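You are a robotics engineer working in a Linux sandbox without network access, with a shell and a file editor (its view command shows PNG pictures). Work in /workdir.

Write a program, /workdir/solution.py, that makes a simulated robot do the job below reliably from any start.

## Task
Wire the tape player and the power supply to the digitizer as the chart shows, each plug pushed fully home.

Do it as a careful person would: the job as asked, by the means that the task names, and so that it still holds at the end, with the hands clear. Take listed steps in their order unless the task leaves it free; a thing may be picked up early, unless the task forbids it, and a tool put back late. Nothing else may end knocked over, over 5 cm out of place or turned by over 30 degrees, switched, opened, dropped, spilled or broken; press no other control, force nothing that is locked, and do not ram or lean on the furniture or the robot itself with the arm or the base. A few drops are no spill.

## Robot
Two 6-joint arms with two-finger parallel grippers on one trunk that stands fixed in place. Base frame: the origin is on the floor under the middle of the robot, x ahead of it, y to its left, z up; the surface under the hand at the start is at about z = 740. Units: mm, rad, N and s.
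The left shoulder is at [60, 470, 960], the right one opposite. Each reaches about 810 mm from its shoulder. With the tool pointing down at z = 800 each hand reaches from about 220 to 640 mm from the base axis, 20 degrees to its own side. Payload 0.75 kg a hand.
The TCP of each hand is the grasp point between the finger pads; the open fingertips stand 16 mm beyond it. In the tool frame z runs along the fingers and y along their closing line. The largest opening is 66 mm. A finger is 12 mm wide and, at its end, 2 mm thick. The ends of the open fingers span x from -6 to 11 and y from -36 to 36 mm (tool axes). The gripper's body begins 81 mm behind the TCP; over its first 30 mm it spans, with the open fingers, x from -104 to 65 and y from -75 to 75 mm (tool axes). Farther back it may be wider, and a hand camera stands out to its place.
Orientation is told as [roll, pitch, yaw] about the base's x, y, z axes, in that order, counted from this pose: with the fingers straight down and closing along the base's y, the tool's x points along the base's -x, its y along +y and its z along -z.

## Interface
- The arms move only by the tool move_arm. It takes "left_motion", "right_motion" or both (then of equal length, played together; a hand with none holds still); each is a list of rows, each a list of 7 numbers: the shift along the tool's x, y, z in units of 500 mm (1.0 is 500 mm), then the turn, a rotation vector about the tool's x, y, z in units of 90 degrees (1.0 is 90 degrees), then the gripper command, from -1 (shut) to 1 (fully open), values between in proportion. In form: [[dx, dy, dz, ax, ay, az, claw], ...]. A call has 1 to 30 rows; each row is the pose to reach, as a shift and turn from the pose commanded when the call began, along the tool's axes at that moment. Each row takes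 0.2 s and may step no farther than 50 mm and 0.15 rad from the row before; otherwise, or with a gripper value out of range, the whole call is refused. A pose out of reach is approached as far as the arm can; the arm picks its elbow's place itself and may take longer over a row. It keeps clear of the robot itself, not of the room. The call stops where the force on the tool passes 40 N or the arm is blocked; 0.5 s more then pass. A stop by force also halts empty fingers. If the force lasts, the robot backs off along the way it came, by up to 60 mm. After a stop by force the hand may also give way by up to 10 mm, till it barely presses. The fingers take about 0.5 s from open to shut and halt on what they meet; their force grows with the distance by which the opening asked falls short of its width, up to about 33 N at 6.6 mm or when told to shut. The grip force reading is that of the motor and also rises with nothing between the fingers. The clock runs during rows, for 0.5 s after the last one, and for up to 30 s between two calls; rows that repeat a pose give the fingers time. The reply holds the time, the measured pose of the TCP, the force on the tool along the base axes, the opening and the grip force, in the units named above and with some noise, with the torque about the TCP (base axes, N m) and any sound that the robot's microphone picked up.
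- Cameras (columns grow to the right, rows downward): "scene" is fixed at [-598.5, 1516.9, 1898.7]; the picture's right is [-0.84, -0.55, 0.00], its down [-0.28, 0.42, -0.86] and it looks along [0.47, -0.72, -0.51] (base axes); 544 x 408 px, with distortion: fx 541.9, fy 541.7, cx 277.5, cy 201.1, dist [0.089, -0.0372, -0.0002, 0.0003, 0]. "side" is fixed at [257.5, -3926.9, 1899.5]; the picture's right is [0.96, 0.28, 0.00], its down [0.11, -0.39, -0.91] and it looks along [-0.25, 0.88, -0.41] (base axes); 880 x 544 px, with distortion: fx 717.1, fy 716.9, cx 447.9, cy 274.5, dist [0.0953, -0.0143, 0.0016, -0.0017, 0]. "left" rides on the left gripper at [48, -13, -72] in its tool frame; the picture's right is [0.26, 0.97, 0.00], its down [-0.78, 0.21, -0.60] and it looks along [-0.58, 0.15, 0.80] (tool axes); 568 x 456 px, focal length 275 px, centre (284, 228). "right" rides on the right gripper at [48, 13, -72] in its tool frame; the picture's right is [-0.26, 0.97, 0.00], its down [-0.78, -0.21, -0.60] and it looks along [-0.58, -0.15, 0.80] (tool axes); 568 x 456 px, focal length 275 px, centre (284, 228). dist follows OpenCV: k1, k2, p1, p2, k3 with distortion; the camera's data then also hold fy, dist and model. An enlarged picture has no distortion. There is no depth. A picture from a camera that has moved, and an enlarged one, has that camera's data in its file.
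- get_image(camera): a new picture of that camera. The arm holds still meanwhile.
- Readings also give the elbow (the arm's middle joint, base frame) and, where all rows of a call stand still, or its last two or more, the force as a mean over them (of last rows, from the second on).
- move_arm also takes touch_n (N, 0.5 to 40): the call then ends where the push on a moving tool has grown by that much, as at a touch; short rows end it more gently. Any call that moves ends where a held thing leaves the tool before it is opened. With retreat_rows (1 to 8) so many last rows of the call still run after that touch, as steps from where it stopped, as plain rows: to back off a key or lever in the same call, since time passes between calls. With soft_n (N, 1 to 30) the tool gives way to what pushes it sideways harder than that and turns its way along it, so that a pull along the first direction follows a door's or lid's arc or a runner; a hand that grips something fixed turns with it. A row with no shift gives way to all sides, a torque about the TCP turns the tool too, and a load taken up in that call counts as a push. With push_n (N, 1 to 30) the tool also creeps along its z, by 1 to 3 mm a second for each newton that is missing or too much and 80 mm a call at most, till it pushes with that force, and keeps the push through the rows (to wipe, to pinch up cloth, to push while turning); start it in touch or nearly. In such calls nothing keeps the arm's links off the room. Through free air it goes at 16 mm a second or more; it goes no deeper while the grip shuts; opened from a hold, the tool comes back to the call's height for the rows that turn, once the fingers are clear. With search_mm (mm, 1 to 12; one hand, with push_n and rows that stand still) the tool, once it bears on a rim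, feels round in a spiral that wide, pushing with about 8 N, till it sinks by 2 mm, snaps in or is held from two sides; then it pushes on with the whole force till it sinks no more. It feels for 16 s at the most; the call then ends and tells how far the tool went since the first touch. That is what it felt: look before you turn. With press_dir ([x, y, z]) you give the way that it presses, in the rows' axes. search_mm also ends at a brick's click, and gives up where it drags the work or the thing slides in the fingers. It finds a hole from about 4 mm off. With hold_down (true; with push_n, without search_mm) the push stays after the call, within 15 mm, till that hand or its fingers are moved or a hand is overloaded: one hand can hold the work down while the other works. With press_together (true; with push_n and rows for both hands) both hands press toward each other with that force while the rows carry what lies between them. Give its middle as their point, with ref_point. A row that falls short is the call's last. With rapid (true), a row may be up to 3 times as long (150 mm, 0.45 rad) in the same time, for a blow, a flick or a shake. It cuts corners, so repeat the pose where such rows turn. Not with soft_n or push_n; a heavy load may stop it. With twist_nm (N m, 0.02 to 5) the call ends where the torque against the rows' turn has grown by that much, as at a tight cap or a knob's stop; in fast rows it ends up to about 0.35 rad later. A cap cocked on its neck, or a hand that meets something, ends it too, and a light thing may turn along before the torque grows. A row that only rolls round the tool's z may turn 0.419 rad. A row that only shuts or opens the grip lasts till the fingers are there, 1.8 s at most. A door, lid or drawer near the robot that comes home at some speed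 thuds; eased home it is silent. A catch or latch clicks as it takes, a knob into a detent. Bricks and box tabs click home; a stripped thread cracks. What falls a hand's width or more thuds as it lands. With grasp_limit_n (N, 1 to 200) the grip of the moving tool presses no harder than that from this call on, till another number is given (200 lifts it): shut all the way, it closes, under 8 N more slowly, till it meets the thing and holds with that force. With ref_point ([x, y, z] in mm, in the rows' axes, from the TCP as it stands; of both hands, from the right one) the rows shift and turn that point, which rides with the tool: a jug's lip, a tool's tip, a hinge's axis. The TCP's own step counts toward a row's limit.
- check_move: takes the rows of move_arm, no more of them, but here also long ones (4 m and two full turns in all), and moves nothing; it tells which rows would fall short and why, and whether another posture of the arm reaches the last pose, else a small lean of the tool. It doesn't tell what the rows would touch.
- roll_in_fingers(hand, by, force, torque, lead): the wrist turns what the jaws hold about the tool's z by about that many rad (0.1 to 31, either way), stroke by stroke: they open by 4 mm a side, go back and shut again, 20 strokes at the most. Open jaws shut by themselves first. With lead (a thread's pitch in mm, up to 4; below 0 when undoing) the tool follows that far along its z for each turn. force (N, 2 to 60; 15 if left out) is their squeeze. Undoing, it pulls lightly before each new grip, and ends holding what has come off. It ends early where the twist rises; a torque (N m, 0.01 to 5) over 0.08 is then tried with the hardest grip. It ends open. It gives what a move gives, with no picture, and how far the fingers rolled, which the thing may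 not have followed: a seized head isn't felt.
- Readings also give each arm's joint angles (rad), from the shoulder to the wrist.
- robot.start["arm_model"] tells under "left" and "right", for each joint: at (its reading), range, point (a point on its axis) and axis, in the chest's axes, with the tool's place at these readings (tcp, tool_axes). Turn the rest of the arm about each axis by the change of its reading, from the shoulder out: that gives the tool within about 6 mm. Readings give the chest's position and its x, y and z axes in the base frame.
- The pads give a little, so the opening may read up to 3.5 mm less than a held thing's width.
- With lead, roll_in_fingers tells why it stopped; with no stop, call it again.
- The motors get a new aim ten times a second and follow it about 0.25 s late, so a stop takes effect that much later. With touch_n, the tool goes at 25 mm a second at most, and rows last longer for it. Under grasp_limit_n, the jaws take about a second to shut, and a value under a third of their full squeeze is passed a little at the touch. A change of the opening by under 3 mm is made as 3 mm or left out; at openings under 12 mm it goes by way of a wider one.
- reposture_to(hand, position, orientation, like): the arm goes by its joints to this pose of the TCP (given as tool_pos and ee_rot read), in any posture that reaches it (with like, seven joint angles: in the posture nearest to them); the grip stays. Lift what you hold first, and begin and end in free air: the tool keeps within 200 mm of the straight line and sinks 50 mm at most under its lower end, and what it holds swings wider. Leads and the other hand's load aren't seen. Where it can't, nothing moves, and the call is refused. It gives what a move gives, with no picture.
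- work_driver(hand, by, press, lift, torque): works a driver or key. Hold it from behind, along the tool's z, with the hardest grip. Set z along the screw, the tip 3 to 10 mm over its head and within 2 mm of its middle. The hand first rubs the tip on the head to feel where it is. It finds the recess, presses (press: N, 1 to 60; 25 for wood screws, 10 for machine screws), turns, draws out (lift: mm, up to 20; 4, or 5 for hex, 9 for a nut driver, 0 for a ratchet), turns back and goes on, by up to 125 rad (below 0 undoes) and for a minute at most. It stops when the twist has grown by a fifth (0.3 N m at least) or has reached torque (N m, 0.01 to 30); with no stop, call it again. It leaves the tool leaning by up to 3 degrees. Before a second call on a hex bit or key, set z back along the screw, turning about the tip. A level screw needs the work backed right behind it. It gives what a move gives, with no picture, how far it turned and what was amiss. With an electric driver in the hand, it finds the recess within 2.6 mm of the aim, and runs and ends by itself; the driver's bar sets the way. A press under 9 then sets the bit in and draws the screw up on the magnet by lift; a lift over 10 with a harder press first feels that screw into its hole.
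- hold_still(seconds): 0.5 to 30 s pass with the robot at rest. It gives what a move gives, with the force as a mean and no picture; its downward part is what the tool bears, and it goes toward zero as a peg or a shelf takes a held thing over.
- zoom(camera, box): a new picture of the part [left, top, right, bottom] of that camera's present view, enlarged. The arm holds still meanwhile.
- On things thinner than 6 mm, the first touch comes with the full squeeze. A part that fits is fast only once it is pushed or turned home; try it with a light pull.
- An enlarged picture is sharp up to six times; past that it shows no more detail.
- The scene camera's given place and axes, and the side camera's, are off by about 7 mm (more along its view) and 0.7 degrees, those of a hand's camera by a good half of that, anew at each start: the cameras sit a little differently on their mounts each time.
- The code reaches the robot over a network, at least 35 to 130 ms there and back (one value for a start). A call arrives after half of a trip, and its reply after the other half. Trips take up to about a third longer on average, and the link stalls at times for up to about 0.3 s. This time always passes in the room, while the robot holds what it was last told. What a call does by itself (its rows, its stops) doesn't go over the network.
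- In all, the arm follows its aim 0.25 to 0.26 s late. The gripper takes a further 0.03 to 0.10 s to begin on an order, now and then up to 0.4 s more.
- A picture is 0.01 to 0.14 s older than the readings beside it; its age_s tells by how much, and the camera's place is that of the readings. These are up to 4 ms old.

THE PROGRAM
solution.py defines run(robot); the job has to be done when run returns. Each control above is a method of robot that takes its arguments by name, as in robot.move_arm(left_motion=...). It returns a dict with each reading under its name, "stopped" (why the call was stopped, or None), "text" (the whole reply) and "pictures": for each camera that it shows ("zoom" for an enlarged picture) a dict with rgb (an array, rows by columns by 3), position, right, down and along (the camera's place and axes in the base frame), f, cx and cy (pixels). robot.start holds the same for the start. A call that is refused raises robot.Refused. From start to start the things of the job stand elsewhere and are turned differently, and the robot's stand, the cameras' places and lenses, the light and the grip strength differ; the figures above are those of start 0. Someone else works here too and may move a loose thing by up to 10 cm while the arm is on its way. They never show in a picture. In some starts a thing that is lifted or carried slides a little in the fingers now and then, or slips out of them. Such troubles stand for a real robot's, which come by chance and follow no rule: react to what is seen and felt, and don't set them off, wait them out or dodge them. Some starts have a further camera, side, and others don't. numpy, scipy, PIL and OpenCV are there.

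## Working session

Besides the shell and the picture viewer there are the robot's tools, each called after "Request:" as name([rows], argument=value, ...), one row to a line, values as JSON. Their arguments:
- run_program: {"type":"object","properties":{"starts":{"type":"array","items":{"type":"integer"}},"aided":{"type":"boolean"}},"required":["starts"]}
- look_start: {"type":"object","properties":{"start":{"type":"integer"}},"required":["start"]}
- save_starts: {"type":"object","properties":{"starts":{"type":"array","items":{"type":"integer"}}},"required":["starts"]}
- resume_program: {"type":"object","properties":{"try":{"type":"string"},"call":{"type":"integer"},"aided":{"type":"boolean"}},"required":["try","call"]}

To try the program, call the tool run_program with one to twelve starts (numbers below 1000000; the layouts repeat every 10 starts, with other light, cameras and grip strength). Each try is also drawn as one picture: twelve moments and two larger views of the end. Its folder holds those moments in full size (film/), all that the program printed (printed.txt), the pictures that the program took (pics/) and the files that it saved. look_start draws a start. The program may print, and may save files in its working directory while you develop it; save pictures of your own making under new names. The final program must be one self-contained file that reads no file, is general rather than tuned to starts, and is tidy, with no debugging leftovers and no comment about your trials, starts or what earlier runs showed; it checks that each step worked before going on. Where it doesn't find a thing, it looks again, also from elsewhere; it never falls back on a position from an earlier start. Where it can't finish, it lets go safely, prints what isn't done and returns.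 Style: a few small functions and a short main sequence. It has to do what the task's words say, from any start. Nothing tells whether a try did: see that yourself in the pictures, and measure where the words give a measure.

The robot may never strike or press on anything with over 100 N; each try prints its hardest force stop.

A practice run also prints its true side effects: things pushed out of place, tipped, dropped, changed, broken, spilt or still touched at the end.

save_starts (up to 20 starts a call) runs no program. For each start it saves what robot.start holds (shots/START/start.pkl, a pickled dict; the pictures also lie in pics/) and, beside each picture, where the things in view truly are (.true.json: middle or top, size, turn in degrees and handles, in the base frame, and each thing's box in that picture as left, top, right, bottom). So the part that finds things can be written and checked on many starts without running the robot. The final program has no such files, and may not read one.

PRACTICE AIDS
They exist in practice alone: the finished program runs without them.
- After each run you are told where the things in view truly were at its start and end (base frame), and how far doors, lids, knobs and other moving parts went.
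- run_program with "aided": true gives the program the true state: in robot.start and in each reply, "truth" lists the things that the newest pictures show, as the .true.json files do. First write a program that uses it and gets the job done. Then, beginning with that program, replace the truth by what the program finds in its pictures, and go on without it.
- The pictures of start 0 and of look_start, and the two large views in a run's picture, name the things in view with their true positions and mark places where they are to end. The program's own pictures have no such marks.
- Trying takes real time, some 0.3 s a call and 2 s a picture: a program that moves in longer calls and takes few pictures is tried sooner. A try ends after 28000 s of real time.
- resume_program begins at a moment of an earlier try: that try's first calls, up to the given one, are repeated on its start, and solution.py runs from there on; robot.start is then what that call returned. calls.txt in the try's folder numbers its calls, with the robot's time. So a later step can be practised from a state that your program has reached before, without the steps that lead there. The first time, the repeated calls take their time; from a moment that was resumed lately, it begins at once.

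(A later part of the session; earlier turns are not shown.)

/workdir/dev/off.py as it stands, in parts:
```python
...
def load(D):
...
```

```bash
cd /workdir && grep -H "push 25" runs/037_start{31,32,33,35,37,38}/notes.txt | cut -c15-260; echo; sed -n 1,400p runs/037_start34/notes.txt | grep -A14 "^\[430\]" | cut -c1-200; grep -n "" runs/037_start34/calls.txt | sed -n 455,470p | cut -c1-200; cat dev/lag.py; cat dev/build.sh; cat dev/devtools.py 2>/dev/null | head -80; ls dev
```

```text
31/notes.txt:[536] push 25.0 0 12.96 [-0.5 0.9] [2.3 1.2] 7.7,-0.0,-0.1 8.3,-0.2,0.0 8.6,-0.4,-0.1 9.2,-0.1,-0.1 9.3,-0.1,-0.1 9.7,-0.2,-0.2 9.6,-0.2,-0.1 9.7,-0.2,-0.1 10.4,-0.4,-0.1 10.9,-0.5,0.0 13.0,-0.5,0.9
31/notes.txt:[564] push 25.0 0 12.18 [-0.5 0.9] [1.4 0.7] 8.1,0.1,0.1 8.0,0.1,-0.0 8.1,0.0,-0.1 8.4,0.1,-0.1 9.0,-0.1,-0.0 9.2,-0.2,-0.1 9.5,-0.1,-0.0 9.8,-0.4,-0.1 10.2,-0.5,-0.2 10.4,-0.3,-0.0 12.2,-0.5,0.9
31/notes.txt:[1570] push 25.0 0 11.24 [-1. 0.7] [7.5 3.2] 5.4,-0.4,-1.4 5.8,-0.4,-1.2 6.0,-0.4,-1.0 6.2,-0.4,-1.0 7.3,-0.5,-0.8 10.1,-1.1,0.7 10.3,-1.0,0.6 10.4,-1.1,0.6 10.6,-1.1,0.4 10.6,-1.1,0.5 11.2,-1.0,0.7
31/notes.txt:[1599] push 25.0 0 7.84 [-0.6 0.4] [2.7 3.7] 4.8,-0.1,-0.6 4.9,-0.2,-0.5 4.9,-0.2,-0.6 5.1,-0.2,-0.6 5.2,-0.2,-0.5 5.2,-0.3,-0.6 5.4,-0.5,-0.3 6.2,-0.2,-0.0 6.6,-0.1,0.2 7.6,-0.6,0.4 7.8,-0.6,0.4
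31/notes.txt:[1624] push 25.0 0 11.49 [-2.3 1. ] [6. 7.3] 6.3,-0.4,-0.8 6.4,-0.3,-0.7 7.0,-0.4,-0.7 7.1,-0.4,-0.9 7.6,-0.4,-1.0 7.8,-0.3,-0.9 7.9,-0.3,-0.9 8.6,-0.6,-0.8 8.9,-0.8,-0.6 10.9,-1.9,0.9 11.5,-2.3,1.0
32/notes.txt:[1013] push 25.0 0 7.24 [-0.3 -0.3] [ 3.4 -14.7] 6.4,-0.3,1.8 6.4,-0.4,1.9 6.6,-0.4,1.6 6.6,-0.2,1.0 6.6,-0.1,0.8 6.8,-0.1,0.8 6.6,-0.1,0.6 6.7,-0.1,0.5 6.9,-0.2,0.2 7.0,-0.1,-0.0 7.2,-0.3,-0.3
32/notes.txt:[1104] push 25.0 0 8.25 [ 0.9 -0.3] [-6.2 8.6] 7.2,-0.1,-0.7 7.3,0.1,-0.8 7.4,0.4,-0.8 7.7,0.6,-0.5 7.9,0.8,-0.8 8.1,0.9,-1.2 8.0,1.0,-1.0 8.1,0.9,-0.9 8.1,0.9,-0.8 8.2,0.8,-0.4 8.3,0.9,-0.3
32/notes.txt:[1187] push 25.0 0 8.99 [-0. 0.2] [-0.8 0.6] 6.7,0.1,-0.2 6.6,0.1,-0.3 6.7,0.1,-0.3 6.7,0.2,-0.2 6.9,0.1,-0.3 8.0,-0.2,0.0 8.1,-0.1,0.1 8.3,0.1,0.1 8.4,0.1,0.3 8.8,0.1,0.2 9.0,-0.0,0.2
32/notes.txt:[1214] push 25.0 0 12.52 [-0.2 0.4] [ 1.4 -1.3] 8.1,-0.1,0.0 8.1,-0.1,0.1 8.1,-0.2,-0.0 8.1,-0.2,0.1 8.1,-0.2,0.1 8.1,-0.2,0.0 8.0,-0.2,0.1 8.7,-0.0,0.2 9.3,-0.1,0.4 10.2,-0.0,0.2 12.5,-0.2,0.4
32/notes.txt:[1322] push 25.0 0 7.84 [-0.3 -0.3] [ 0.8 -30.3] 7.3,0.4,5.4 7.3,0.2,4.5 7.5,0.2,3.4 7.5,0.1,3.1 7.4,-0.2,3.1 7.4,-0.4,1.4 7.5,-0.4,1.3 7.4,-0.4,1.1 7.4,-0.5,0.9 7.6,-0.5,0.3 7.8,-0.3,-0.3
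33/notes.txt:[318] push 25.0 0 11.35 [0.1 0.6] [-0.6 1. ] 8.9,0.4,-0.5 8.9,0.3,-0.5 8.8,0.3,-0.5 9.1,0.1,-0.2 9.1,-0.0,-0.0 9.2,-0.1,-0.1 9.4,-0.1,0.0 9.5,-0.2,0.0 10.1,-0.3,0.3 11.0,-0.1,0.5 11.4,0.1,0.6
33/notes.txt:[347] push 25.0 0 10.97 [-0.3 0.6] [ 1.1 -1.7] 8.1,0.1,0.1 8.0,0.1,0.0 8.1,0.1,0.1 8.4,-0.0,0.0 8.8,0.1,0.2 9.0,0.0,0.2 9.4,-0.1,0.2 9.6,-0.4,0.3 10.0,-0.5,0.2 10.3,-0.6,0.2 11.0,-0.3,0.6
33/notes.txt:[740] push 25.0 1.2 17.98 [ 0.5 -0.5] [-3.6 -7.8] 7.8,0.1,0.2 7.8,0.1,0.1 7.8,0.1,-0.1 7.8,0.1,-0.1 8.1,0.2,-0.7 8.2,0.4,-1.0 9.2,0.6,-1.1 10.0,0.5,-1.1 11.5,0.8,-1.0 14.1,0.5,-0.9 18.0,0.5,-0.5
33/notes.txt:[1173] push 25.0 0 12.72 [-0.3 0.9] [ 4.3 -5.7] 8.8,-0.4,0.0 8.9,-0.4,0.0 8.8,-0.4,0.2 8.9,-0.5,0.3 9.0,-0.6,0.2 9.2,-0.5,1.1 9.6,-0.4,1.0 9.8,-0.2,0.9 10.4,-0.2,0.9 11.4,-0.5,1.1 12.7,-0.3,0.9
35/notes.txt:[921] push 25.0 0 12.02 [-0.1 0.1] [ 0.7 -0.7] 8.3,-0.1,-0.1 8.3,-0.1,-0.0 8.3,-0.1,0.0 8.3,-0.1,0.1 8.5,-0.1,-0.1 9.1,0.1,0.2 9.7,0.1,0.1 9.9,0.0,0.2 9.9,-0.1,-0.1 10.9,-0.3,0.3 12.0,-0.1,0.1
35/notes.txt:[952] push 25.0 0 9.52 [-0.1 0.2] [ 0.4 -2.1] 7.5,0.0,0.1 7.4,-0.0,0.2 7.5,0.0,0.2 7.8,0.0,0.3 8.0,-0.0,0.3 8.4,-0.0,0.1 8.6,-0.1,0.2 8.6,-0.1,0.1 8.8,-0.1,0.1 9.2,-0.1,0.3 9.5,-0.1,0.2
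35/notes.txt:[981] push 25.0 0 8.25 [-0.4 0.5] [-0.5 1. ] 7.1,0.0,-0.0 7.1,0.0,-0.0 7.3,0.1,-0.0 7.2,0.1,-0.2 7.3,0.1,-0.1 7.3,0.2,-0.1 7.5,0.2,-0.2 7.5,0.1,-0.2 7.7,-0.1,-0.0 7.8,-0.2,0.0 8.2,-0.4,0.5
35/notes.txt:[1098] push 25.0 0 8.59 [ 0.1 -0.4] [ 3.8 -8.2] 7.5,-0.2,0.2 7.4,-0.4,0.5 7.7,-0.5,1.3 7.6,-0.5,1.4 7.7,-0.5,1.2 7.8,-0.4,1.3 7.9,-0.4,1.3 8.0,-0.3,1.2 8.2,-0.3,0.1 8.4,0.0,-0.3 8.6,0.1,-0.4
35/notes.txt:[1334] push 25.0 0 9.35 [-0.1 0.2] [ 4.8 -4.4] 8.8,-0.6,0.8 8.9,-0.6,0.7 8.9,-0.5,0.6 8.9,-0.5,0.6 9.0,-0.5,0.4 8.8,-0.4,0.3 8.8,-0.5,0.3 9.0,-0.5,0.2 9.1,-0.3,0.5 9.4,-0.1,0.2 9.4,-0.1,0.2
37/notes.txt:[171] push 25.0 0 11.03 [-0.5 1.3] [ 2.8 -6. ] 6.5,-0.4,-0.9 6.5,-0.4,-0.8 6.4,-0.3,-0.6 6.9,-0.2,0.1 6.8,-0.2,0.2 7.2,-0.0,0.3 10.3,-0.2,2.1 10.5,-0.3,2.1 10.6,-0.3,2.1 10.9,-0.2,1.9 11.0,-0.5,1.3
37/notes.txt:[379] push 25.0 1.2 19.1 [-3. -0.7] [ 4.5 -4.1] 8.0,-0.2,0.3 8.2,-0.2,0.2 8.2,-0.1,-0.4 8.2,-0.3,-0.9 8.7,0.0,-1.2 8.5,-0.0,-1.4 9.1,0.1,-1.5 9.8,0.0,-1.5 14.1,-1.3,-1.6 15.8,-2.5,-1.4 19.1,-3.0,-0.7
37/notes.txt:[406] push 25.0 0.8 18.68 [-2.4 -0.3] [ 3. -7.] 9.0,0.2,-0.0 9.1,0.2,-0.1 9.3,0.3,-0.1 9.3,0.3,-0.0 9.5,0.3,-0.1 9.7,0.1,-0.2 9.9,0.2,-0.2 10.6,-0.0,-0.3 13.8,-2.2,-0.4 15.9,-2.4,-0.5 18.7,-2.4,-0.3
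37/notes.txt:[882] push 25.0 0 13.2 [-0.9 1. ] [2. 0.4] 7.1,-0.1,-0.2 7.2,-0.1,-0.3 7.3,-0.0,-0.3 7.3,0.1,-0.3 7.2,0.2,-0.3 7.4,0.1,-0.3 7.4,0.2,-0.5 8.7,-0.3,0.3 10.3,-0.8,0.7 11.3,-1.2,1.0 13.2,-0.9,1.0
37/notes.txt:[919] push 25.0 0 18.9 [-1.3 1.2] [3.7 2.2] 7.6,1.0,-3.0 9.1,0.9,-1.2 9.2,0.9,-1.1 9.4,0.5,-0.3 10.1,0.2,0.7 11.9,-1.2,1.3 13.2,-1.7,1.3 14.0,-2.2,1.3 14.3,-2.0,1.3 16.3,-1.5,1.3 18.9,-1.3,1.2
37/notes.txt:[949] push 25.0 0 11.49 [-0.3 0.8] [-1.4 -1.2] 7.9,-0.0,0.2 8.0,-0.1,0.0 7.9,0.1,0.1 8.1,0.1,0.0 8.1,0.1,0.1 8.2,0.2,0.1 8.2,0.3,0.0 8.4,0.2,0.0 8.8,0.3,0.0 10.0,0.2,0.4 11.5,-0.3,0.8
38/notes.txt:[427] push 25.0 0 7.05 [-0.5 0.3] [11. -4.2] 7.0,-1.4,0.6 7.0,-1.3,0.5 7.0,-1.1,0.4 7.1,-1.0,0.4 7.1,-1.0,0.4 7.1,-1.0,0.4 7.0,-0.8,0.3 7.1,-0.8,0.2 7.1,-0.7,0.3 7.1,-0.6,0.3 7.0,-0.5,0.3
38/notes.txt:[456] push 25.0 0 9.65 [-0.4 0.1] [ 6.1 -1.7] 8.8,-0.8,0.1 8.8,-0.8,0.3 8.9,-0.6,0.3 9.0,-0.6,0.3 9.1,-0.6,0.2 9.2,-0.5,0.2 9.2,-0.4,0.1 9.5,-0.4,0.0 9.5,-0.4,-0.1 9.6,-0.4,0.1 9.6,-0.4,0.1
38/notes.txt:[486] push 25.0 0 7.81 [-0.6 -0.2] [7.1 0.6] 7.9,-0.8,0.3 7.8,-0.7,0.2 7.7,-0.8,0.0 7.9,-0.5,-0.1 7.9,-0.5,-0.1 7.9,-0.4,-0.2 7.9,-0.5,-0.3 7.9,-0.6,-0.3 7.9,-0.5,-0.3 7.8,-0.6,-0.3 7.8,-0.6,-0.2

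[430] saw white [(([514., 281.]), 57, '')]
[430] saw red [(([600., 272.]), 45, '')]
[430] STEP wire 8.89
[430] JOB white [513.8 280.6 743.1] left 42.0 tape player
[432] saw white [(([514., 280.]), 57, '')]
[432] saw red [(([600., 271.]), 45, '')]
[442] find tape player 253 0.94 0.6 [ 0.3 0.5 -0.1 0. 0. 0.1]
[442] roll 0.0
[445] tip [-12.1 -0.2 -2.2] 41 1.0 [-1.1 -0.3 0.4 -0.3]
[448] tip [-2.9 -0.5 0.7] 46 0.94 [-0.1 0.1 -0.2 0.2]
[450] tip [ 3.2 -0.1 -0.5] 49 0.94 [ 0.7 0.1 -0.1 -0.6]
[452] tip [ 5.6 0. -0.2] 53 0.98 [ 0.2 -0.1 -0.4 -0.2]
[454] tip [ 7. 0.1 -0.2] 53 0.96 [0.5 0.1 0.3 0.3]
[456] tip [ 9.4 0.1 -0.2] 54 0.98 [-0.5 0.1 -0.5 -0.2]
[465] !! move_arm stopped in row 1 (left hand): the force on the tool passed its limit at 40 N (the readings are from after the stop); the commanded pose is now the measured one
[468] TROUBLE stopped in row 1 (left hand): the force on the tool passed its limit at 40 N (the readings are from after the stop); the commanded pose is now the measured one
[470] gap tape player white 124 0.93 81 0.92 [-6.5 -0. 0.4 -0. -1.5 0.2]
[470] AGAIN white tape player left
455:455 804.6 s move_arm
456:456 804.7 s zoom
457:457 805.6 s move_arm
458:458 806.5 s move_arm
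459:459 807.3 s move_arm
460:460 808.2 s move_arm
461:461 809.1 s move_arm
462:462 809.9 s move_arm
463:463 810.8 s move_arm
464:464 811.6 s move_arm
465:465 812.6 s move_arm
466:466 814.3 s move_arm
467:467 816.0 s move_arm
468:468 818.2 s move_arm
469:469 820.1 s move_arm
470:470 820.3 s zoom
"lag.py RUNDIR side from to: per move, joint change and command lead (mrad), model band, tool shift"
exec(open('/workdir/dev/off.py').read())
D=sys.argv[1]; k=int(sys.argv[2]); a,b=int(sys.argv[3]),int(sys.argv[4]); log=pickle.load(open(D+'/log.pkl','rb')); last=None
f=lambda v:' '.join('%5.1f'%x for x in v)
for i in range(a,b):
    if log[i][0]!='move_arm' or ('left','right')[k]+'_motion' not in log[i][1]: continue
    cell,_=at(D,i,log); arm=cell.arms[k]; aim=log[i+1][3]['arms'][k][2]; arm.sag=log[i][3]['sag'][k]; q=arm.joint_readings(); m,w=arm.friction(arm.joints())
    if last is not None: print(i,len(list(log[i][1].values())[0]),'dq',f((q-last[0])[:5]*1e3),'| lead',f((aim-q)[:5]*1e3),'| mid',f(m[1:3]*1e3),'band',f(w[1:3]*1e3),'| d',f(carry(arm.tool(),PAD)-last[1]))
    last=q,carry(arm.tool(),PAD)
print(arm.joints(),arm.tool()[:3,3])
#!/bin/bash
# build.sh [experiment file]  -> solution.py with development hooks
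cd /workdir; cat src/*.py $1 dev/hook.py > solution.py; python3 -m py_compile solution.py && wc -l solution.py; date
ang.py
band.py
base0.py
boxes.py
build.sh
bx1.py
cal1.py
cal2.py
carve.py
det1.py
ed.py
fitarm.py
fits.py
hook.py
idq.py
ins.py
lag.py
lay.py
mont.py
moves.py
nn.py
off.py
pl1.py
planv.py
plot.py
pushes.py
reach.py
rect.py
resume.py
sfm.py
short.py
stiff.py
strokes.py
t1.py
trace.py
x1.py
x2.py
x3.py
x4.py
x5.py
```

```bash
cd /workdir && cat dev/hook.py dev/off.py dev/ang.py dev/fits.py dev/resume.py; cat tmp/e1.py
```

```text
# ======== development hooks
import pickle as _pickle, traceback as _tb, zlib as _zlib, time as _time
np.set_printoptions(precision=1, suppress=True, linewidth=220, legacy="1.25")
_LOG, _FITS, _NOTES, _CELLS = [], [], [], []


def note(*a, fit=None, quiet=False):
    def f(x):
        if isinstance(x, (float, np.floating)): return round(float(x), 2)
        if isinstance(x, (list, tuple)): return type(x)(f(y) for y in x)
        return x
    if fit is not None and fit.count: _FITS.append((len(_LOG) - 1, fit.relative, fit.points, fit.good))
    if not quiet: _NOTES.append(" ".join([f"[{len(_LOG) - 1}]"] + [" ".join(str(f(x)).replace("array", "").split()) for x in a]))


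class _Spy:
    def __init__(self, robot):
        self._r, self.start, self.Refused = robot, robot.start, robot.Refused
        _LOG.append(("start", {}, robot.start))

    def __getattr__(self, name):
        def call(**k):
            o = getattr(self._r, name)(**k)
            c = _CELLS[-1] if _CELLS else None
            kept = dict(o, pictures={n: dict(p, rgb=cv2.imencode(".jpg", p["rgb"][..., ::-1], [cv2.IMWRITE_JPEG_QUALITY, 97, cv2.IMWRITE_JPEG_SAMPLING_FACTOR, cv2.IMWRITE_JPEG_SAMPLING_FACTOR_444])[1]) for n, p in (o.get("pictures") or {}).items()})
            _LOG.append((name, k, kept, c and dict(arms=[(a.offset.copy(), a.mount.copy(), a.aim.copy()) for a in c.arms], sag=[a.sag.copy() for a in c.arms], table=c.table, stand=c.arms[0].stand.copy(), boxes=[None if b.frame is None else b.frame.copy() for b in c.boxes], filled=[set(b.filled) for b in c.boxes], plugs=[(p.colour, p.frame, (p.crowded, p.covered)) for p in c.plugs])))
            if o.get("stopped"): note("!!", name, o.get("stopped"))
            if o.get("heard"): note("heard", o.get("heard"))
            return o
        return call


_cell_init = Cell.__init__
def _init(self, robot):
    _cell_init(self, robot); _CELLS.append(self)
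Cell.__init__ = _init
_run = run


def run(robot):
    try:
        _run(_Spy(robot))
    except Exception:
        _NOTES.append(_tb.format_exc()); raise
    finally:
        _pickle.dump(_LOG, open("log.pkl", "wb")); _pickle.dump(_FITS, open("fits.pkl", "wb"))
        open("notes.txt", "w").write("\n".join(_NOTES) + f"\ncpu {_time.process_time():.0f} s, {sum(e[0] in ('zoom', 'get_image') for e in _LOG)} pictures\n")
"offline helpers: load the program and logged views"
import glob,pickle,sys,types,os,time
sys.path.insert(0,'/workdir/dev')
exec('\n'.join(open(f).read() for f in sorted(glob.glob('/workdir/src/*.py'))))
from mont import mont
def note(*a,**k):
    if VERB: print(*a)
VERB=False
def pic(o):
    p=dict(list(o['pictures'].values())[0])
    if p['rgb'].ndim<3: p['rgb']=np.ascontiguousarray(cv2.imdecode(p['rgb'],1)[...,::-1])
    return p
np.set_printoptions(precision=2,suppress=True,linewidth=200)
def load(D):
    D=D if '/' in D else glob.glob(f'/workdir/runs/{D}_*')[0]
    log=pickle.load(open(D+'/log.pkl','rb')); rob=types.SimpleNamespace(start=log[0][2])
    arms=[Arm(rob,s) for s in ('left','right')]; V=[]
    for i,(n,k,o,*rest) in enumerate(log[1:]):
        if 'left_tool_pos' in o:
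            for a in arms: a.reply=o
        if n in('get_image','zoom') and k['camera'] in ('left','right'):
            a=arms[k['camera']=='right']; v=View(a,pic(o)); v.i=i+1; v.truth=o.get('truth'); v.zoom=n=='zoom'; v.tag=rest; V.append(v)
    return log,arms,V
def draw(v,fits=(),mask=True,s=2):
    im=cv2.resize(v.rgb,None,fx=s,fy=s,interpolation=cv2.INTER_CUBIC)
    if mask: cv2.drawContours(im,cv2.findContours(cv2.resize(v.clear,None,fx=s,fy=s),cv2.RETR_LIST,cv2.CHAIN_APPROX_NONE)[0],-1,(0,255,255),1)
    for f in fits:
        if not f.count: continue
        for p,g in zip(v.pixels(carry(f.relative,f.points)),f.good): cv2.circle(im,tuple(np.round((p+.5)*s*4-2).astype(int)),6,(0,255,0) if g else (255,0,255),-1,cv2.LINE_AA,2)
    return im
import json,re
def restore(log,arms,i=-1):
    st=log[i][3]; boxes=make_boxes()
    for a,(o,m,_) in zip(arms,st['arms']): a.offset,a.mount,a.stand=o,m,st.get('stand',np.eye(4))
    for b,f in zip(boxes,st['boxes']): b.frame=f
    return st['table'],boxes
def all_truth(log):
    T=[]
    for e in log:
        for t in e[2].get('truth') or []:
            if not any(u['name']==t['name'] and np.linalg.norm(np.subtract(u['centre'],t['centre']))<3 for u in T): T.append(t)
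    return T

def at(D,i,log=None):
    "cell as it was at call i, and the view of that call"
    log=log or pickle.load(open(D+'/log.pkl','rb')); cell=Cell(types.SimpleNamespace(start=log[0][2])); st=log[i][3]
    for a,(o,m,aim) in zip(cell.arms,st['arms']): a.offset,a.mount,a.stand,a.aim=o,m,st['stand'],aim; a.reply=[e[2] for e in log[:i+1] if 'left_tool_pos' in e[2]][-1]
    for b,f,fl in zip(cell.boxes,st['boxes'],st['filled']): b.frame,b.filled=f,set(fl)
    cell.table=st['table']
    for c,f,cr in st['plugs']: cell.plugs.append(Plug(c,f)); cell.plugs[-1].crowded,cell.plugs[-1].covered=cr if isinstance(cr,tuple) else (False,False)
    return cell,(View(cell.arms[log[i][1]['camera']=='right'],pic(log[i][2])) if log[i][0] in('zoom','get_image') else None)
"ang.py RUNDIR from to: depth and angles (pitch,yaw) of plug relative to jack at each look"
exec(open('/workdir/dev/off.py').read())
D=sys.argv[1]; F=pickle.load(open(D+'/fits.pkl','rb')); a,b=int(sys.argv[2]),int(sys.argv[3])
N=[l for l in open(D+'/notes.txt').read().split('\n') if re.match(r'\[\d+\] (tip|push|JOB|heard|AGAIN)',l)]
out=''
for l in N:
    i=int(re.match(r'\[(\d+)',l)[1])
    if not a<=i<=b: continue
    k=l.split()[1]
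    if k=='tip':
        f=[x for x in F if x[0]==i]
        R=inv(f[-1][1])@f[-2][1]; x=R[:3,0]; v=[float(x) for x in re.findall(r'-?\d+\.?\d*',l)][1:4]
        out+=f' {v[0]:.1f}[{v[1]:.1f},{v[2]:.1f}|{np.degrees(x[1]):.1f},{np.degrees(x[2]):.1f}]'
    elif k=='push': out+=' P'+l.split()[2][:2]
    elif k=='heard': out+=' SNAP'
    else: out+='\n'+l[:50]+'\n'
print(out)
# fits.py run_dir first last [cols scale] : pictures of the log with the logged fits drawn
exec(open('/workdir/dev/off.py').read())
D='/workdir/runs/'+sys.argv[1]; log=pickle.load(open(D+'/log.pkl','rb')); F=pickle.load(open(D+'/fits.pkl','rb'))
want=eval('['+sys.argv[2]+']'); want=[j for w in want for j in (w if isinstance(w,range) else [w])]
ims=[];lab=[]
for i in want:
    if i>=len(log) or log[i][0] not in('zoom','get_image'): continue
    p=pic(log[i][2]); im=cv2.resize((255*(p['rgb']/255.)**.75).astype(np.uint8),None,fx=2,fy=2)
    for j,rel,pts,good in F:
        if j!=i: continue
        c=carry(rel,pts); px=np.array([p['cx'],p['cy']])+p['f']*c[:,:2]/c[:,2:]
        for u,g in zip(px,good): cv2.circle(im,tuple(np.round(u*8-2).astype(int)),10,(0,255,0) if g else (255,0,255),-1,cv2.LINE_AA,2)
    ims.append(im); lab.append(str(i))
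mont(ims,'/workdir/tmp/m0.png',int(sys.argv[3]) if len(sys.argv)>3 else 4,scale=float(sys.argv[4]) if len(sys.argv)>4 else .8,labels=lab)
"resume.py RUN i exp.py : solution.py that restores the state at call i (a picture) and runs experiment(cell, arm, held)"
import sys,pickle,base64,glob,zlib,os
D,i,exp=f'/workdir/runs/{sys.argv[1]}',int(sys.argv[2]),sys.argv[3]
log=pickle.load(open(D+'/log.pkl','rb')); fits=[f for f in pickle.load(open(D+'/fits.pkl','rb')) if f[0]==i]
start={k:v for k,v in log[0][2].items() if k not in('truth','text')}
start['pictures']={n:{k:v for k,v in p.items() if k!='rgb'} for n,p in start['pictures'].items()}
last={k:v for k,v in [e[2] for e in log[:i+1] if 'left_tool_pos' in e[2]][-1].items() if k not in('truth','pictures')}
rows={s:[e[1][s+'_motion'][-1][6] for e in log[:i+1] if s+'_motion' in e[1]] for s in('left','right')}
st=dict(log[i][3],start=start,last=last,side=log[i][1].get('camera'),rel=fits[0][1] if fits else None,open=[(r[-1]+1)*33 if r else 66 for r in rows.values()])
blob=base64.b64encode(zlib.compress(pickle.dumps(st))).decode()
open('/workdir/tmp/exp_build.py','w').write(open(exp).read()+f'''

def run(robot):
    import pickle, base64, zlib
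    st = pickle.loads(zlib.decompress(base64.b64decode("{blob}")))
    robot.start = st["start"]; _LOG[0] = ("start", {{}}, st["start"])
    cell = Cell(robot)
    for k, (a, (o, m, aim), w) in enumerate(zip(cell.arms, st["arms"], st["open"])):
        a.offset, a.mount, a.stand, a.aim, a.reply, a.opening = o, m, st["stand"], aim, st["last"], round(w)
        if "sag" in st: a.sag = st["sag"][k]
    for b, f, fl in zip(cell.boxes, st["boxes"], st["filled"]): b.frame, b.filled = f, set(fl)
    cell.table = st["table"]
    for c, f, cr in st["plugs"]: cell.plugs.append(Plug(c, f)); cell.plugs[-1].crowded, cell.plugs[-1].covered = cr
    arm = cell.arms[st["side"] == "right"]
    experiment(cell, arm, None if st["rel"] is None else arm.mount @ st["rel"])
''')
os.system('/workdir/dev/build.sh /workdir/tmp/exp_build.py')
def show(ins, tag):
    R = inv(ins.jack) @ ins.arm.tool() @ ins.held
    print(tag, ins.tip(), "angles", np.degrees(R[1:3, 0]), "box", (twist(inv(ins.jack0) @ ins.jack) / spread(1, 1))[[0, 1, 5]], "pivot", round(np.degrees(twist(inv(ins.held0) @ ins.held)[4]), 1), ins.arm.heard[-30:])

def staged(ins, stages):
    "hold a command that is computed from the start, stage by stage; print what the encoders say"
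    arm = ins.arm; axes, pin = ins.jack[:3, :3], carry(ins.held, np.array([3, 0, 0]))
    qs = [arm.lead(axes @ (s, 0, z), axes @ (push, 0, -lean), pin) for s, z, push, lean in stages]; out = []
    for q, st in zip(qs, stages):
        arm.send([q]); R = inv(ins.jack) @ arm.tool() @ ins.held
        out.append("%s:%.1f,%.1f,%.1f|%.1f" % (st[2:], *ins.tip(), np.degrees(R[2, 0])))
        if "snap" in arm.heard or ins.tip()[0] > 10.5: break
    print("  ", " ".join(out)); ins.push((.01, 0, 0), [(4, 0)] * 2)

def experiment(cell, arm, held):
    box = cell.digitizer; ins = Insertion(arm, Plug("black", None), held, box, 0); ins.inside = True
    ins.look(); ins.jack0, ins.held0 = ins.jack, ins.held
    for L in LEANS:
        ins.feed(); show(ins, "start")
        staged(ins, [(.5, 0, 2, 0), (1, 0, 4, L / 2), (1, 0, 6, L), (1.5, 0, 8, L), (2, 0, 10, L), (2, 0, 12, L), (2, 0, 14, L), (2, 0, 16, L), (2, 0, 18, L), (2, 0, 20, L)])
        ins.look(); show(ins, f"lean {L}")
        if "snap" in arm.heard: return
        ins.draw_out(); ins.enter()
LEANS = (0, 2, 4, 6)
```

```bash
cd /workdir && cat src/d_plugs.py | sed -n 1,110p
```

```text
# ---------------------------------------------------------------- the plugs

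PLUG_BODY = [(0, 6.47), (-27.5, 6.47), (-28.2, 5.7), (-28.2, 4.15), (-38.2, 2.92), (-38.2, 2), (-46, 2)]
PHONO_PIN, BARREL_PIN = [(14.2, 0), (14.2, .6), (12.2, 1.6), (0, 1.6)], [(9.5, 0), (9.5, 1.2), (8, 2.55), (0, 2.55)]
MIDDLE, GRIPPED = np.array([-14., 0, 0]), np.array([-17., 0, 0])


class Plug:
    """A plug. Its frame lies in the middle of its body's front, with x along the pin."""

    def __init__(self, colour, frame, pin_shows=True):
        self.colour, self.frame, self.crowded, self.covered = colour, frame, False, False
        pin = (BARREL_PIN if colour == "black" else PHONO_PIN) if pin_shows else [(0, 0)]
        self.profile = np.array(pin + PLUG_BODY, float)
        self.pin = self.profile[0, 0]

    def middle(self):
        return carry(self.frame, MIDDLE)

    def outline(self, eye):
        """The silhouette: lines along the cones of the profile, and arcs of its rims."""
        rows, turns = [], np.linspace(0, 2 * np.pi, 36, endpoint=False)
        outward = np.c_[0 * turns, np.cos(turns), np.sin(turns)]
        sides = unit(np.diff(self.profile[:-2], axis=0))[:, ::-1] * (1, -1)
        for (x, r), (x1, r1), normal in zip(self.profile, self.profile[1:], sides):
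            cosine = (r * normal[1] + (x - eye[0]) * normal[0]) / max(normal[1] * np.hypot(*eye[1:]), 1e-6)
            for sign in (-1, 1) if abs(cosine) < 1 and x - x1 > 1.5 else ():
                turn = heading(eye[1:]) + sign * np.arccos(cosine)
                a, b = ((u, v * np.cos(turn), v * np.sin(turn)) for u, v in ((x, r), (x1, r1)))
                rows += [np.r_[row[:6], .25 if x > 0 else .1] for row in segment(a, b, (UP, UP), 0, 1.2)]
        for (x, r), before, after in zip(self.profile[1:], sides, sides[1:]):
            points = r * outward + (x, 0, 0)
            facing = [((eye - points) * (n[1] * outward + (n[0], 0, 0))).sum(axis=1) > 0 for n in (before, after)]
            rim = np.c_[points, np.cross((1, 0, 0), outward), np.full(len(turns), .25 if x > 0 else .1)]
            if before[0] * after[1] > before[1] * after[0]:
                rows += list(rim[facing[0] != facing[1]][::1 if r > 3.3 else 3])
        rows = np.array(rows)
        ray = rows[:, None, :3] + unit(eye - rows[:, :3])[:, None] * np.arange(1, 30, 1.5)[:, None]
        radius = np.interp(-ray[..., 0], -self.profile[:, 0], self.profile[:, 1], 0, 0)
        rows = rows[(np.hypot(ray[..., 1], ray[..., 2]) > radius - .15).all(axis=1)]
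        return rows[:, :3], rows[:, 3:6], rows[:, 6]

    def fit_in(self, view, guess, play, clear=None, pivots=()):
        """The best fit from near a guess. If that is poor, the plug is also tried shifted, and pivoted in a grip."""
        reach, best = 2 * view.f / np.linalg.norm(guess[:3, 3] - view.camera()[:3, 3]), None
        steps = [(pose((x, y, 0) * play[:3]), 1) for x, y in ((0, 0), (-1, 0), (1, 0), (0, -1), (0, 1), (-2, 0), (2, 0))]
        steps += [(pose(GRIPPED, (0, pivot * DEG, 0)) @ pose(-GRIPPED), 1.12) for pivot in pivots]
        for step, gain in steps:
            fit = Fit(view, self.outline, guess @ step, play, reach, clear)
            best = fit if best is None or fit.count > gain * best.count else best
            if best.quality > .85:
                break
        return best

    def hull(self):
        turns = np.arange(12) * np.pi / 6
        return np.array([(x, r * np.cos(a), r * np.sin(a)) for x, r in self.profile for a in turns])


def patch(xs, ys):
    return np.array([(x, y, 0) for x in xs for y in ys], float)


def ramp(values, low, high):
    return np.clip((values - low) / (high - low), 0, 1)


# Patches round a plug's middle, and how much its colour there counts for or against a plug.
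PLUG_PATTERN = [(patch(range(-11, 13, 3), (-4.5, 4.5)), .7), (patch(range(-36, -15, 2), (0,)), .3),
                (patch(range(-12, 13, 5), (-11, 11)), -.5), (patch(range(-30, -18, 3), (-7, 7)), -.3),
                (patch(range(19, 27, 2), (-5.5, 5.5)), -.3), (patch((32, 36), range(-6, 7, 3)), -.6)]
CABLE_PATTERN = [(patch(range(-12, 13, 3), (0,)), 1), (patch(range(-10, 11, 4), (-6, 6)), -1)]
BESIDE_PLUG = patch(range(-13, 8, 2), (-14, -12, -10, 10, 12, 14))
ON_PLUG = patch(range(-14, 13, 2), (-2, 0, 2))
BESIDE_CABLE = patch(range(-12, 13, 3), (-15, -12, -9, -7, 7, 9, 12, 15))
PLANK_FRONT, PLANK_BOTTOM, PLANK_TOP = 183., 770., 837.


def lead_colours(rgb, valid):
    """How much each pixel of a picture of the table has each lead's colour, from 0 to 1."""
    r, g, b = np.moveaxis(np.log(rgb + np.float32(4)), -1, 0)
    shades, known = np.dstack([g - 3.5, g - r, g - b]), valid[::4, ::4]
    small = np.clip(shades[::4, ::4] * (60, 150, 150) + 128.5, 0, 255).astype(np.uint8)
    small[~known] = np.median(small[known], axis=0) if known.any() else 0
    table = (cv2.resize(np.float32(cv2.medianBlur(small, 15)), rgb.shape[1::-1]) - 128) / np.float32((60, 150, 150))
    light, cyan, yellow = np.moveaxis(shades - table, -1, 0)
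    grey = ramp(cyan - yellow, .04, .13)
    colours = {"black": np.maximum(grey * ramp(-light, 0, .25), ramp(np.minimum(cyan, yellow) - light, .8, 1.2)),
               "yellow": ramp(yellow, .15, .5) * ramp(cyan, -.4, -.2),
               "white": grey * ramp(light, -.25, -.05),
               "red": ramp(-cyan, .2, .5)}
    return {colour: amount * valid for colour, amount in colours.items()}


class Plan:
    """A view of the table redrawn as seen from above, one pixel a mm, sorted by the leads' colours."""

    def __init__(self, view, table, boxes):
        self.view, self.height = view, table + PLUG_RADIUS
        eye = view.camera()[:3, 3]
        above = eye[2] - self.height
        corners = view.on_level(view.size * np.array([(0, 0), (0, 1), (1, 0), (1, 1)]), self.height)[:, :2]
        self.origin, end = np.clip([corners.min(axis=0), corners.max(axis=0)], eye[:2] - 450, eye[:2] + 450)
        x, y = np.meshgrid(*map(np.arange, self.origin, end + 8))
        self.points = np.dstack([x, y, 0 * x + self.height])
        pixels = view.project(self.points)
        hidden = view.cover([solid for box in boxes for solid in [box.body(1)] + box.plug_bodies()])
        self.valid = sample(view.clear * (1 - hidden), pixels, cv2.INTER_NEAREST) > 0
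```

```bash
cd /workdir && python3 dev/ang.py runs/037_start35 878 1060; python3 dev/ang.py runs/037_start34 383 470;  python3 dev/ang.py runs/037_start32 909 1265; python3 dev/ang.py runs/037_start30 145 320; python3 dev/ang.py runs/037_start30 484 610;  python3 - <<'EOF'
import pickle
log=pickle.load(open('runs/037_start35/log.pkl','rb'))
for i in range(955,985):
    o=log[i][2]
    if 'left_force' in o: print(i,o['left_force'],o['left_ft_torque'],o['left_joint angles'][3])
print([t for t in log[982][2]['truth'] if 'yellow' in t['name'] or 'tape' in t['name']] if log[982][2].get('truth') else log[983][2]['truth'])
EOF
```

```text
[878] JOB yellow [598. 130.7 749.4] left 24.0 tape
 -12.6[-0.2,-0.5|0.3,-0.5] -2.8[-0.0,1.4|-0.2,0.1] -3.5[0.3,-0.4|0.1,-0.0] 2.8[0.1,0.1|-0.0,-0.1] 4.0[0.1,0.0|0.2,-1.0] 6.7[-0.0,0.1|0.1,-1.0] 8.2[-0.0,0.0|0.1,-1.6] P25 11.9[-0.1,-0.1|0.4,-2.5] 3.1[0.2,0.0|0.8,-2.4] -4.1[0.4,-3.7|0.7,-2.6] -3.9[0.4,-3.6|0.7,-2.5] -3.3[-0.1,-0.4|-0.1,0.0] 2.8[0.1,0.2|-0.2,0.0] 4.2[0.2,-0.2|0.1,-1.3] 5.5[0.0,0.1|0.1,-1.2] 7.4[-0.0,0.2|0.1,-1.5] P25 9.2[-0.0,-0.1|1.0,-2.9] 0.2[-0.0,-0.7|1.3,-2.8] 0.3[-0.0,-0.6|1.2,-2.7] -3.3[0.1,0.2|-0.1,0.1] 2.8[0.1,0.2|-0.1,0.1] 3.6[0.1,0.1|-0.0,-1.2] 4.6[0.1,0.1|-0.0,-1.8] 5.5[0.1,0.1|0.0,-2.4] 7.0[-0.0,-0.0|0.1,-3.9] P25 7.1[-0.1,-0.2|1.1,-5.2]
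[988] AGAIN yellow tape player left
 6.6[-0.1,0.3|-0.5,1.2] 7.2[-0.1,0.1|-0.4,0.7] SNAP P21 12.7[-0.1,0.2|-0.2,0.5]
[1019] JOB white [544.8 166.6 749.4] left 24.0 tap
 -13.1[-1.0,-1.5|0.0,-0.4] -2.2[0.4,0.5|-0.2,0.4] 3.0[-0.0,-0.3|-0.3,-0.8] 4.5[-0.1,-0.1|-0.1,-1.1] 7.8[0.1,-0.6|-0.0,-1.5]
[1057] AGAIN white tape player left


[383] JOB yellow [601.3 216.4 743.1] left 42.0 tap
 -11.9[0.8,-0.4|-0.4,0.0] -3.7[-0.2,-0.8|-0.3,0.1] 3.5[0.2,-0.1|-0.7,-0.1] 5.0[0.1,-0.1|-0.3,-0.2] 7.4[0.1,-0.0|-0.3,-0.2] SNAP P21 14.1[0.1,-0.1|0.4,-0.8]
[430] JOB white [513.8 280.6 743.1] left 42.0 tape
 -12.1[-0.2,-2.2|0.0,-0.3] -2.9[-0.5,0.7|-0.5,-0.2] 3.2[-0.1,-0.5|-0.1,-0.4] 5.6[0.0,-0.2|0.1,-0.8] 7.0[0.1,-0.2|-0.1,-0.9] 9.4[0.1,-0.2|0.1,-1.0]
[470] AGAIN white tape player left


[909] JOB white [456.2 -70.4 750.1] left 33.0 tape
 -9.6[-0.5,0.7|0.3,-0.1] -4.3[-1.0,-0.0|-0.6,-0.3] 3.1[-0.2,-0.1|-1.0,-0.7] 4.1[-0.2,0.0|-0.9,-0.7] 5.4[-0.2,0.2|-0.4,-2.1] 6.4[-0.2,-0.0|-0.4,-4.1] 6.5[-0.2,-0.1|-0.5,-4.1]
[956] AGAIN white tape player left

[972] AGAIN white tape player left

[988] AGAIN white tape player left
 7.1[-1.4,5.7|-1.3,10.5] P25 6.6[-0.2,0.6|-0.8,8.6] 0.9[-0.2,1.3|-0.3,2.3] 0.8[-0.1,1.3|-0.3,2.1] -2.1[0.2,5.9|0.3,-2.5] -2.9[0.4,2.1|-0.1,-0.3] -0.9[-0.0,12.8|0.3,3.4] -2.1[-0.3,1.2|-0.3,2.5] -2.1[-0.3,3.2|-0.3,0.4] -1.4[0.7,6.8|0.0,0.4] -3.4[-0.2,12.6|0.2,2.7] -3.3[-0.3,12.7|0.2,2.7]
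[1064] JOB yellow [389.6 -41.4 746.4] right 24.0 t
 -10.4[0.5,0.3|0.6,-0.1] -3.0[0.2,0.2|0.1,-0.1] 3.0[-0.0,-0.3|0.3,-0.6] 7.3[-0.2,-0.0|0.1,-0.7] 7.7[-0.1,-0.1|-0.1,0.0] P25 8.6[-0.1,-0.0|-1.3,0.6] 1.1[-0.4,-1.4|-0.8,1.1] 1.2[-0.4,-1.4|-0.9,1.3] -2.5[-1.1,-1.6|-0.3,-0.0] -2.8[1.3,2.9|0.0,-0.3] -2.7[0.1,0.2|0.1,0.1] 1.8[0.4,0.4|0.3,-0.4] 1.9[0.4,0.2|0.5,-0.7] 3.7[-0.1,-0.6|1.2,-0.4] 8.4[0.1,-0.6|2.5,-1.6] SNAP P15 13.1[0.1,0.3|1.3,-0.7]
[1141] JOB white [400.1 -7.3 746.4] left 33.0 tape
 -11.4[0.4,-1.1|0.4,-0.6] -3.8[-0.6,0.4|-0.0,-0.1] 2.3[-0.1,-0.1|0.4,-0.5] 3.5[-0.1,-0.2|0.3,-0.5] 3.8[-0.1,-0.3|0.4,1.2] 4.2[-0.1,-0.2|0.5,1.6] 6.7[-0.0,-0.1|0.5,2.2] P25 8.2[-0.1,0.2|1.3,1.0] 0.9[-0.1,0.6|1.1,0.8] 0.7[-0.1,0.6|1.0,0.7] -2.0[0.3,0.7|-0.1,0.8] 3.7[0.0,-0.3|-0.1,0.2] 6.2[-0.1,0.0|0.3,0.3] 7.7[-0.1,0.1|0.5,-0.3] SNAP P25 12.5[-0.1,0.1|-0.0,-0.8]
[1219] JOB red [523.5 190.7 746.4] left 33.0 tape 
 -11.5[-0.5,-0.5|0.6,-0.9] -3.7[-0.2,0.9|-0.1,-0.0] 3.1[0.3,0.1|-0.3,-0.3] 5.2[0.1,0.2|-0.5,-0.3] 5.6[0.2,0.2|-0.4,0.6] 5.6[0.1,0.5|-0.3,1.6] 5.5[0.1,0.7|-0.2,2.5]
[1265] AGAIN red tape player left


[145] JOB black [421.1 56.8 745.5] right 16.0 digi
 -13.4[-0.1,-1.7|-0.5,-0.1] -2.9[0.3,-0.5|0.2,0.1] 2.6[-0.0,-0.7|0.4,0.4] 3.9[-0.1,-0.7|0.4,0.5] 5.2[-0.0,-0.6|0.5,0.7] P17 6.8[-0.1,-0.8|1.0,-3.0] -0.8[1.3,-0.0|1.0,-3.7] -0.9[1.3,-0.1|0.8,-4.0] -3.9[-0.2,0.1|-0.1,0.1] 2.0[-0.1,-0.6|0.4,-0.6] 3.2[-0.2,-0.7|0.8,-0.0] 5.6[-0.1,-0.7|1.2,0.4] P19 7.5[-0.2,-1.2|0.3,-3.4] -0.8[1.1,-1.0|0.2,-3.3] -0.9[1.1,-0.9|0.1,-3.4] -3.8[0.3,-0.7|0.0,-0.1] 3.5[0.0,-0.0|0.3,-0.5] 5.7[-0.1,-0.7|-0.1,-1.5] P19 6.8[-0.4,-1.5|-2.1,-8.8]
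[240] AGAIN black digitizer right
 4.8[-0.1,-0.7|-0.4,-2.5] P21 5.4[-0.2,-1.4|-1.8,-9.3] -0.7[1.4,-0.3|-1.2,-8.5] -0.6[1.3,-0.3|-1.1,-8.2] -3.9[0.4,-0.1|-0.0,-0.5] 2.7[0.0,-0.2|0.7,-0.9] 4.2[-0.1,-0.5|1.1,-0.7] 5.7[-0.0,-0.6|1.2,-1.2] P21 6.6[-0.1,-0.4|1.9,-4.3] -1.0[2.0,-0.1|1.9,-6.6] -1.1[1.9,0.3|1.5,-6.4] -2.7[1.3,-0.5|0.5,1.2] -3.5[-0.6,0.2|0.0,-0.0] 3.0[-0.3,-0.2|0.3,0.3] 4.7[-0.3,-0.3|0.7,0.4] P21 10.2[-0.1,-0.5|2.8,-0.0] SNAP

[484] JOB yellow [399.4 106.2 745.5] left 24.0 tap
 -12.0[0.6,-1.7|-0.5,-0.0] -2.6[-0.1,0.0|-0.3,0.3] 3.2[0.0,-0.2|-0.3,-0.1] 6.5[0.1,-0.1|-0.3,0.2] 8.1[-0.0,-0.1|-0.8,-0.0] SNAP P19 14.2[-0.3,-0.0|-2.3,0.1]
[522] JOB white [381.1 329.3 745.5] left 24.0 tape
 -11.5[0.7,-0.6|0.3,-0.4] -2.9[0.4,0.4|0.0,0.2] 3.1[0.1,-0.4|0.0,-0.3] 7.5[0.1,-0.0|0.2,0.3] SNAP P17 12.9[-0.3,0.3|-1.0,0.5]
[555] JOB red [309.4 355.9 745.5] left 24.0 tape p
 -13.9[2.9,-2.1|-0.3,-0.9] -2.0[-0.4,1.2|-0.0,0.6] -3.2[-0.3,-0.7|-0.2,0.1] 1.1[3.3,-0.7|-0.2,0.1] -6.1[0.2,-0.0|-0.2,-0.5] -3.4[0.2,1.5|0.0,0.0] 2.3[0.3,0.2|-0.0,-0.3] 3.7[0.3,0.3|-0.2,-0.7] 5.3[0.3,0.4|-0.3,-0.8] 7.3[0.1,0.4|-0.6,-0.2] SNAP P17 13.5[-0.2,0.5|-1.7,0.3]
955 [1.3, -1.0, -5.1] [-0.15, -0.15, 0.02] 0.937
958 [12.5, -12.0, -3.8] [0.17, 0.2, 0.03] 1.045
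959 [13.3, -10.9, -4.0] [0.13, 0.19, 0.01] 1.052
961 [-12.4, 11.8, 1.5] [-0.18, -0.09, -0.01] 0.995
963 [-15.6, 13.9, 0.3] [-0.03, -0.1, 0.04] 0.979
965 [-5.6, 5.7, 1.8] [0.23, 0.34, -0.02] 0.965
967 [-12.9, 12.6, 0.7] [0.17, 0.27, 0.03] 0.955
969 [-13.4, 11.8, 0.5] [0.18, 0.22, -0.01] 0.935
971 [-11.8, 10.8, -0.4] [-0.05, -0.1, 0.01] 0.932
972 [-13.8, 12.9, -0.3] [-0.13, -0.11, 0.02] 0.929
973 [-7.4, 7.1, 3.1] [0.19, 0.29, -0.03] 0.922
974 [-17.9, 16.7, -0.3] [-0.1, -0.08, -0.01] 0.922
975 [-15.9, 17.1, -1.1] [0.04, -0.05, -0.03] 0.913
976 [-10.5, 10.8, -3.3] [0.27, 0.28, -0.01] 0.911
977 [-15.1, 16.2, 0.3] [-0.06, -0.02, 0.0] 0.911
978 [-16.9, 18.4, 0.3] [0.14, -0.01, 0.01] 0.911
979 [-9.2, 11.0, 1.3] [0.39, 0.45, 0.02] 0.911
980 [-24.3, 23.2, -0.4] [0.05, -0.04, 0.01] 0.911
981 [-18.1, 18.0, -2.9] [0.35, 0.3, 0.03] 0.901
982 [-2.3, 1.7, -0.1] [-0.07, -0.21, 0.01] 0.901
984 [10.5, -10.3, -1.0] [0.12, 0.19, 0.04] 0.908
[{'name': 'yellow lead', 'centre': [481.0, -64.0, 766.0], 'corners': [[536.0, -216.0, 785.0], [534.0, 71.0, 789.0], [501.0, 70.0, 782.0], [496.0, -192.0, 775.0]], 'top_z': 789.0}, {'name': 'yellow plug', 'centre': [554.0, 51.0, 787.0], 'size': [13.0, 13.0, 52.0], 'yaw': -139.0, 'tilt': 85, 'foot_top_z': [776.0, 798.0]}, {'name': 'yellow plug', 'centre': [559.0, -222.0, 785.0], 'size': [13.0, 13.0, 52.0], 'yaw': -105.0, 'tilt': 91, 'foot_top_z': [775.0, 794.0]}, {'name': 'tape player', 'centre': [741.0, 35.0, 785.0], 'size': [360.0, 250.0, 90.0], 'yaw': -135.0, 'tilt': 0, 'foot_top_z': [740.0, 830.0]}]
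```

```bash
cd /workdir && grep -l "push_n\|soft_n" runs/*/solution.py | tr '\n' ' '; echo; grep -h "push_n\|soft_n" runs/*/solution.py | sort | uniq -c | cut -c1-240; ls; ls tmp | tr '\n' ' '
```

```text
runs/006_start0/solution.py 
      1         o = r.call('move_arm', right_motion=[[0, 0, 0, 0, 0, 0, -1]] * 10, push_n=20, press_dir=list(R.T @ hd(2)))
      1         o = r.call('move_arm', right_motion=[[0, 0, 0, 0, 0, 0, -1]] * 5, push_n=10, search_mm=4, press_dir=list(R.T @ hd(2)))
__pycache__
dev
pics
runs
shots
solution.py
src
start0
tmp
a1.py a2.py a3.py a4.py a5.py a6.py band.npy cal1.pkl cal1b.py cal3.py cal9.pkl cr.py e.py e1.py e10.py e11.py e12.py e15.py e16.py e17.py e2.py e3.py e4.py e5.py e6.py e7.py e8.py e9.py exp_build.py g.py held.pkl lag.pkl lag2.pkl layouts.pkl m0.png m1.png m2.png o1.txt o2.txt p1.py p14.py p2.py r2.py sfm0.pkl src_014 src_020 src_029 src_033 src_034 t.py t10.py t11.py t12.py t13.py t14.py t15.py t16.py t17.py t18.py t19.py t20.py t21.py t22.py t23.py t24.py t25.py t26.py t27.py t28.py t3.py t4.py t5.py t6.py t7.py t8.py t9.py 
```

```bash
cd /workdir; grep -B25 -A12 "push_n=20" runs/006_start0/solution.py | cut -c1-200; tail -30 runs/006_start0/printed.txt | cut -c1-400
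```

```text
    o = r.call('get_image', camera=h); r.call('zoom', camera=h, box=[184, 108, 384, 268]); print([(t['centre'], t['yaw'], t['tilt']) for t in truth(o, 'yellow plug') + truth(o, 'digitizer')], r.true(h
def run(robot):
    r = Rec2(robot); h = 'right'
    try:
        r.goto('left', [330, 450, 1000], ori(0))
        R = ori(-98, 18); c = np.array([384., -71 + 2, 746.5]) - 6 * hd(-98); g = c - 9.5 * R[:, 2]
        r.goto(h, g + [0, 0, 40], R, claw=-.1, it=2)
        look(r, h)
        r.goto(h, g, R, it=3)
        look(r, h)
        r.go(h, *r.cmd[h], claw=-1, hold=4)
        look(r, h)
        r.goto(h, g + [0, 0, 50], R)
        look(r, h)
        a = np.radians(-88); jack = np.array([559, -66.4, 785]) - 77 * hd(-88) - 70 * hd(2)
        R = ori(2, 18); g = jack - 9.5 * R[:, 2] - 31 * hd(2)
        r.goto(h, g - 25 * hd(2), R, it=3)
        look(r, h)
        r.goto(h, g - 5 * hd(2), R, it=4)
        look(r, h)
        r.goto(h, g - 1 * hd(2), R, it=4)
        look(r, h)
        o = r.call('move_arm', right_motion=[[0, 0, 0, 0, 0, 0, -1]] * 5, push_n=10, search_mm=4, press_dir=list(R.T @ hd(2)))
        print(o['text'], r.true(h)[0] - g)
        look(r, h)
        o = r.call('move_arm', right_motion=[[0, 0, 0, 0, 0, 0, -1]] * 10, push_n=20, press_dir=list(R.T @ hd(2)))
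        print(o['text'], r.true(h)[0] - g)
        look(r, h)
    finally:
        r.save(); pickle.dump((r.cmd, r.claw), open('state.pkl', 'wb'))
right joints allow a turn about the tool's z of: [1.92, -4.014]
the right tool went since the first touch: [13.8, 5.6, 6.8]
chest position: [-0.1, -0.1, 959.9]
chest axes: [[1.0, 0.0, 0.0], [0.0, 1.0, 0.0], [0.0, 0.0, 1.0]]
stopped in row 5 (right hand): it sank and bears again, or is held from two sides; the commanded pose is now the measured one [13.7 15.8 26.1]
[([437.0, 350.0, 747.0], -24.0, 90), ([477.0, 23.0, 809.0], -90.0, 91), ([568.0, -63.0, 777.0], -93.0, 0)] [466.2  22.8 820.1]
clock: 35.7
left_tool_pos: [330.1, 448.6, 1002.2]
left_ee_rot: [-0.033, -0.033, 0.0]
left_force: [-1.2, -0.1, 0.0]
left_mean force: [-1.11, -0.01, -0.81]
left_ft_torque: [0.04, -0.09, 0.0]
left_grip_width: 66.1
left_finger_force: 0.0
left_joint angles: [0.056, -0.291, 0.0, 2.073, 0.031, 1.326, 0.047]
left_elbow: [31.2, 472.0, 1263.9]
right_tool_pos: [472.3, 30.8, 824.7]
right_ee_rot: [0.066, -0.293, 0.005]
right_force: [-14.2, -8.4, 1.1]
right_mean force: [-13.59, -11.62, 0.85]
right_ft_torque: [0.08, -0.15, 0.0]
right_grip_width: 11.5
right_finger_force: 33.0
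right_joint angles: [0.941, 1.232, 0.0, 0.3, -0.197, 1.382, 0.941]
right_elbow: [238.0, -225.0, 1002.8]
right hand out of reach, approached as far as the arm can: row 4 (row 4: joint 2 at its end (1 is at the shoulder); short by 0.0 mm and 0.0 rad)
right joints allow a turn about the tool's z of: [2.094, -3.84]
chest position: [-0.3, -0.1, 959.9]
chest axes: [[1.0, 0.0, 0.0002], [0.0, 1.0, 0.0], [-0.0002, 0.0, 1.0]] [18.7 26.6 30.7]
[([436.0, 350.0, 747.0], -24.0, 90), ([481.0, 34.0, 814.0], -88.0, 91), ([570.0, -63.0, 777.0], -94.0, 0)] [471.2  33.6 824.8]
```

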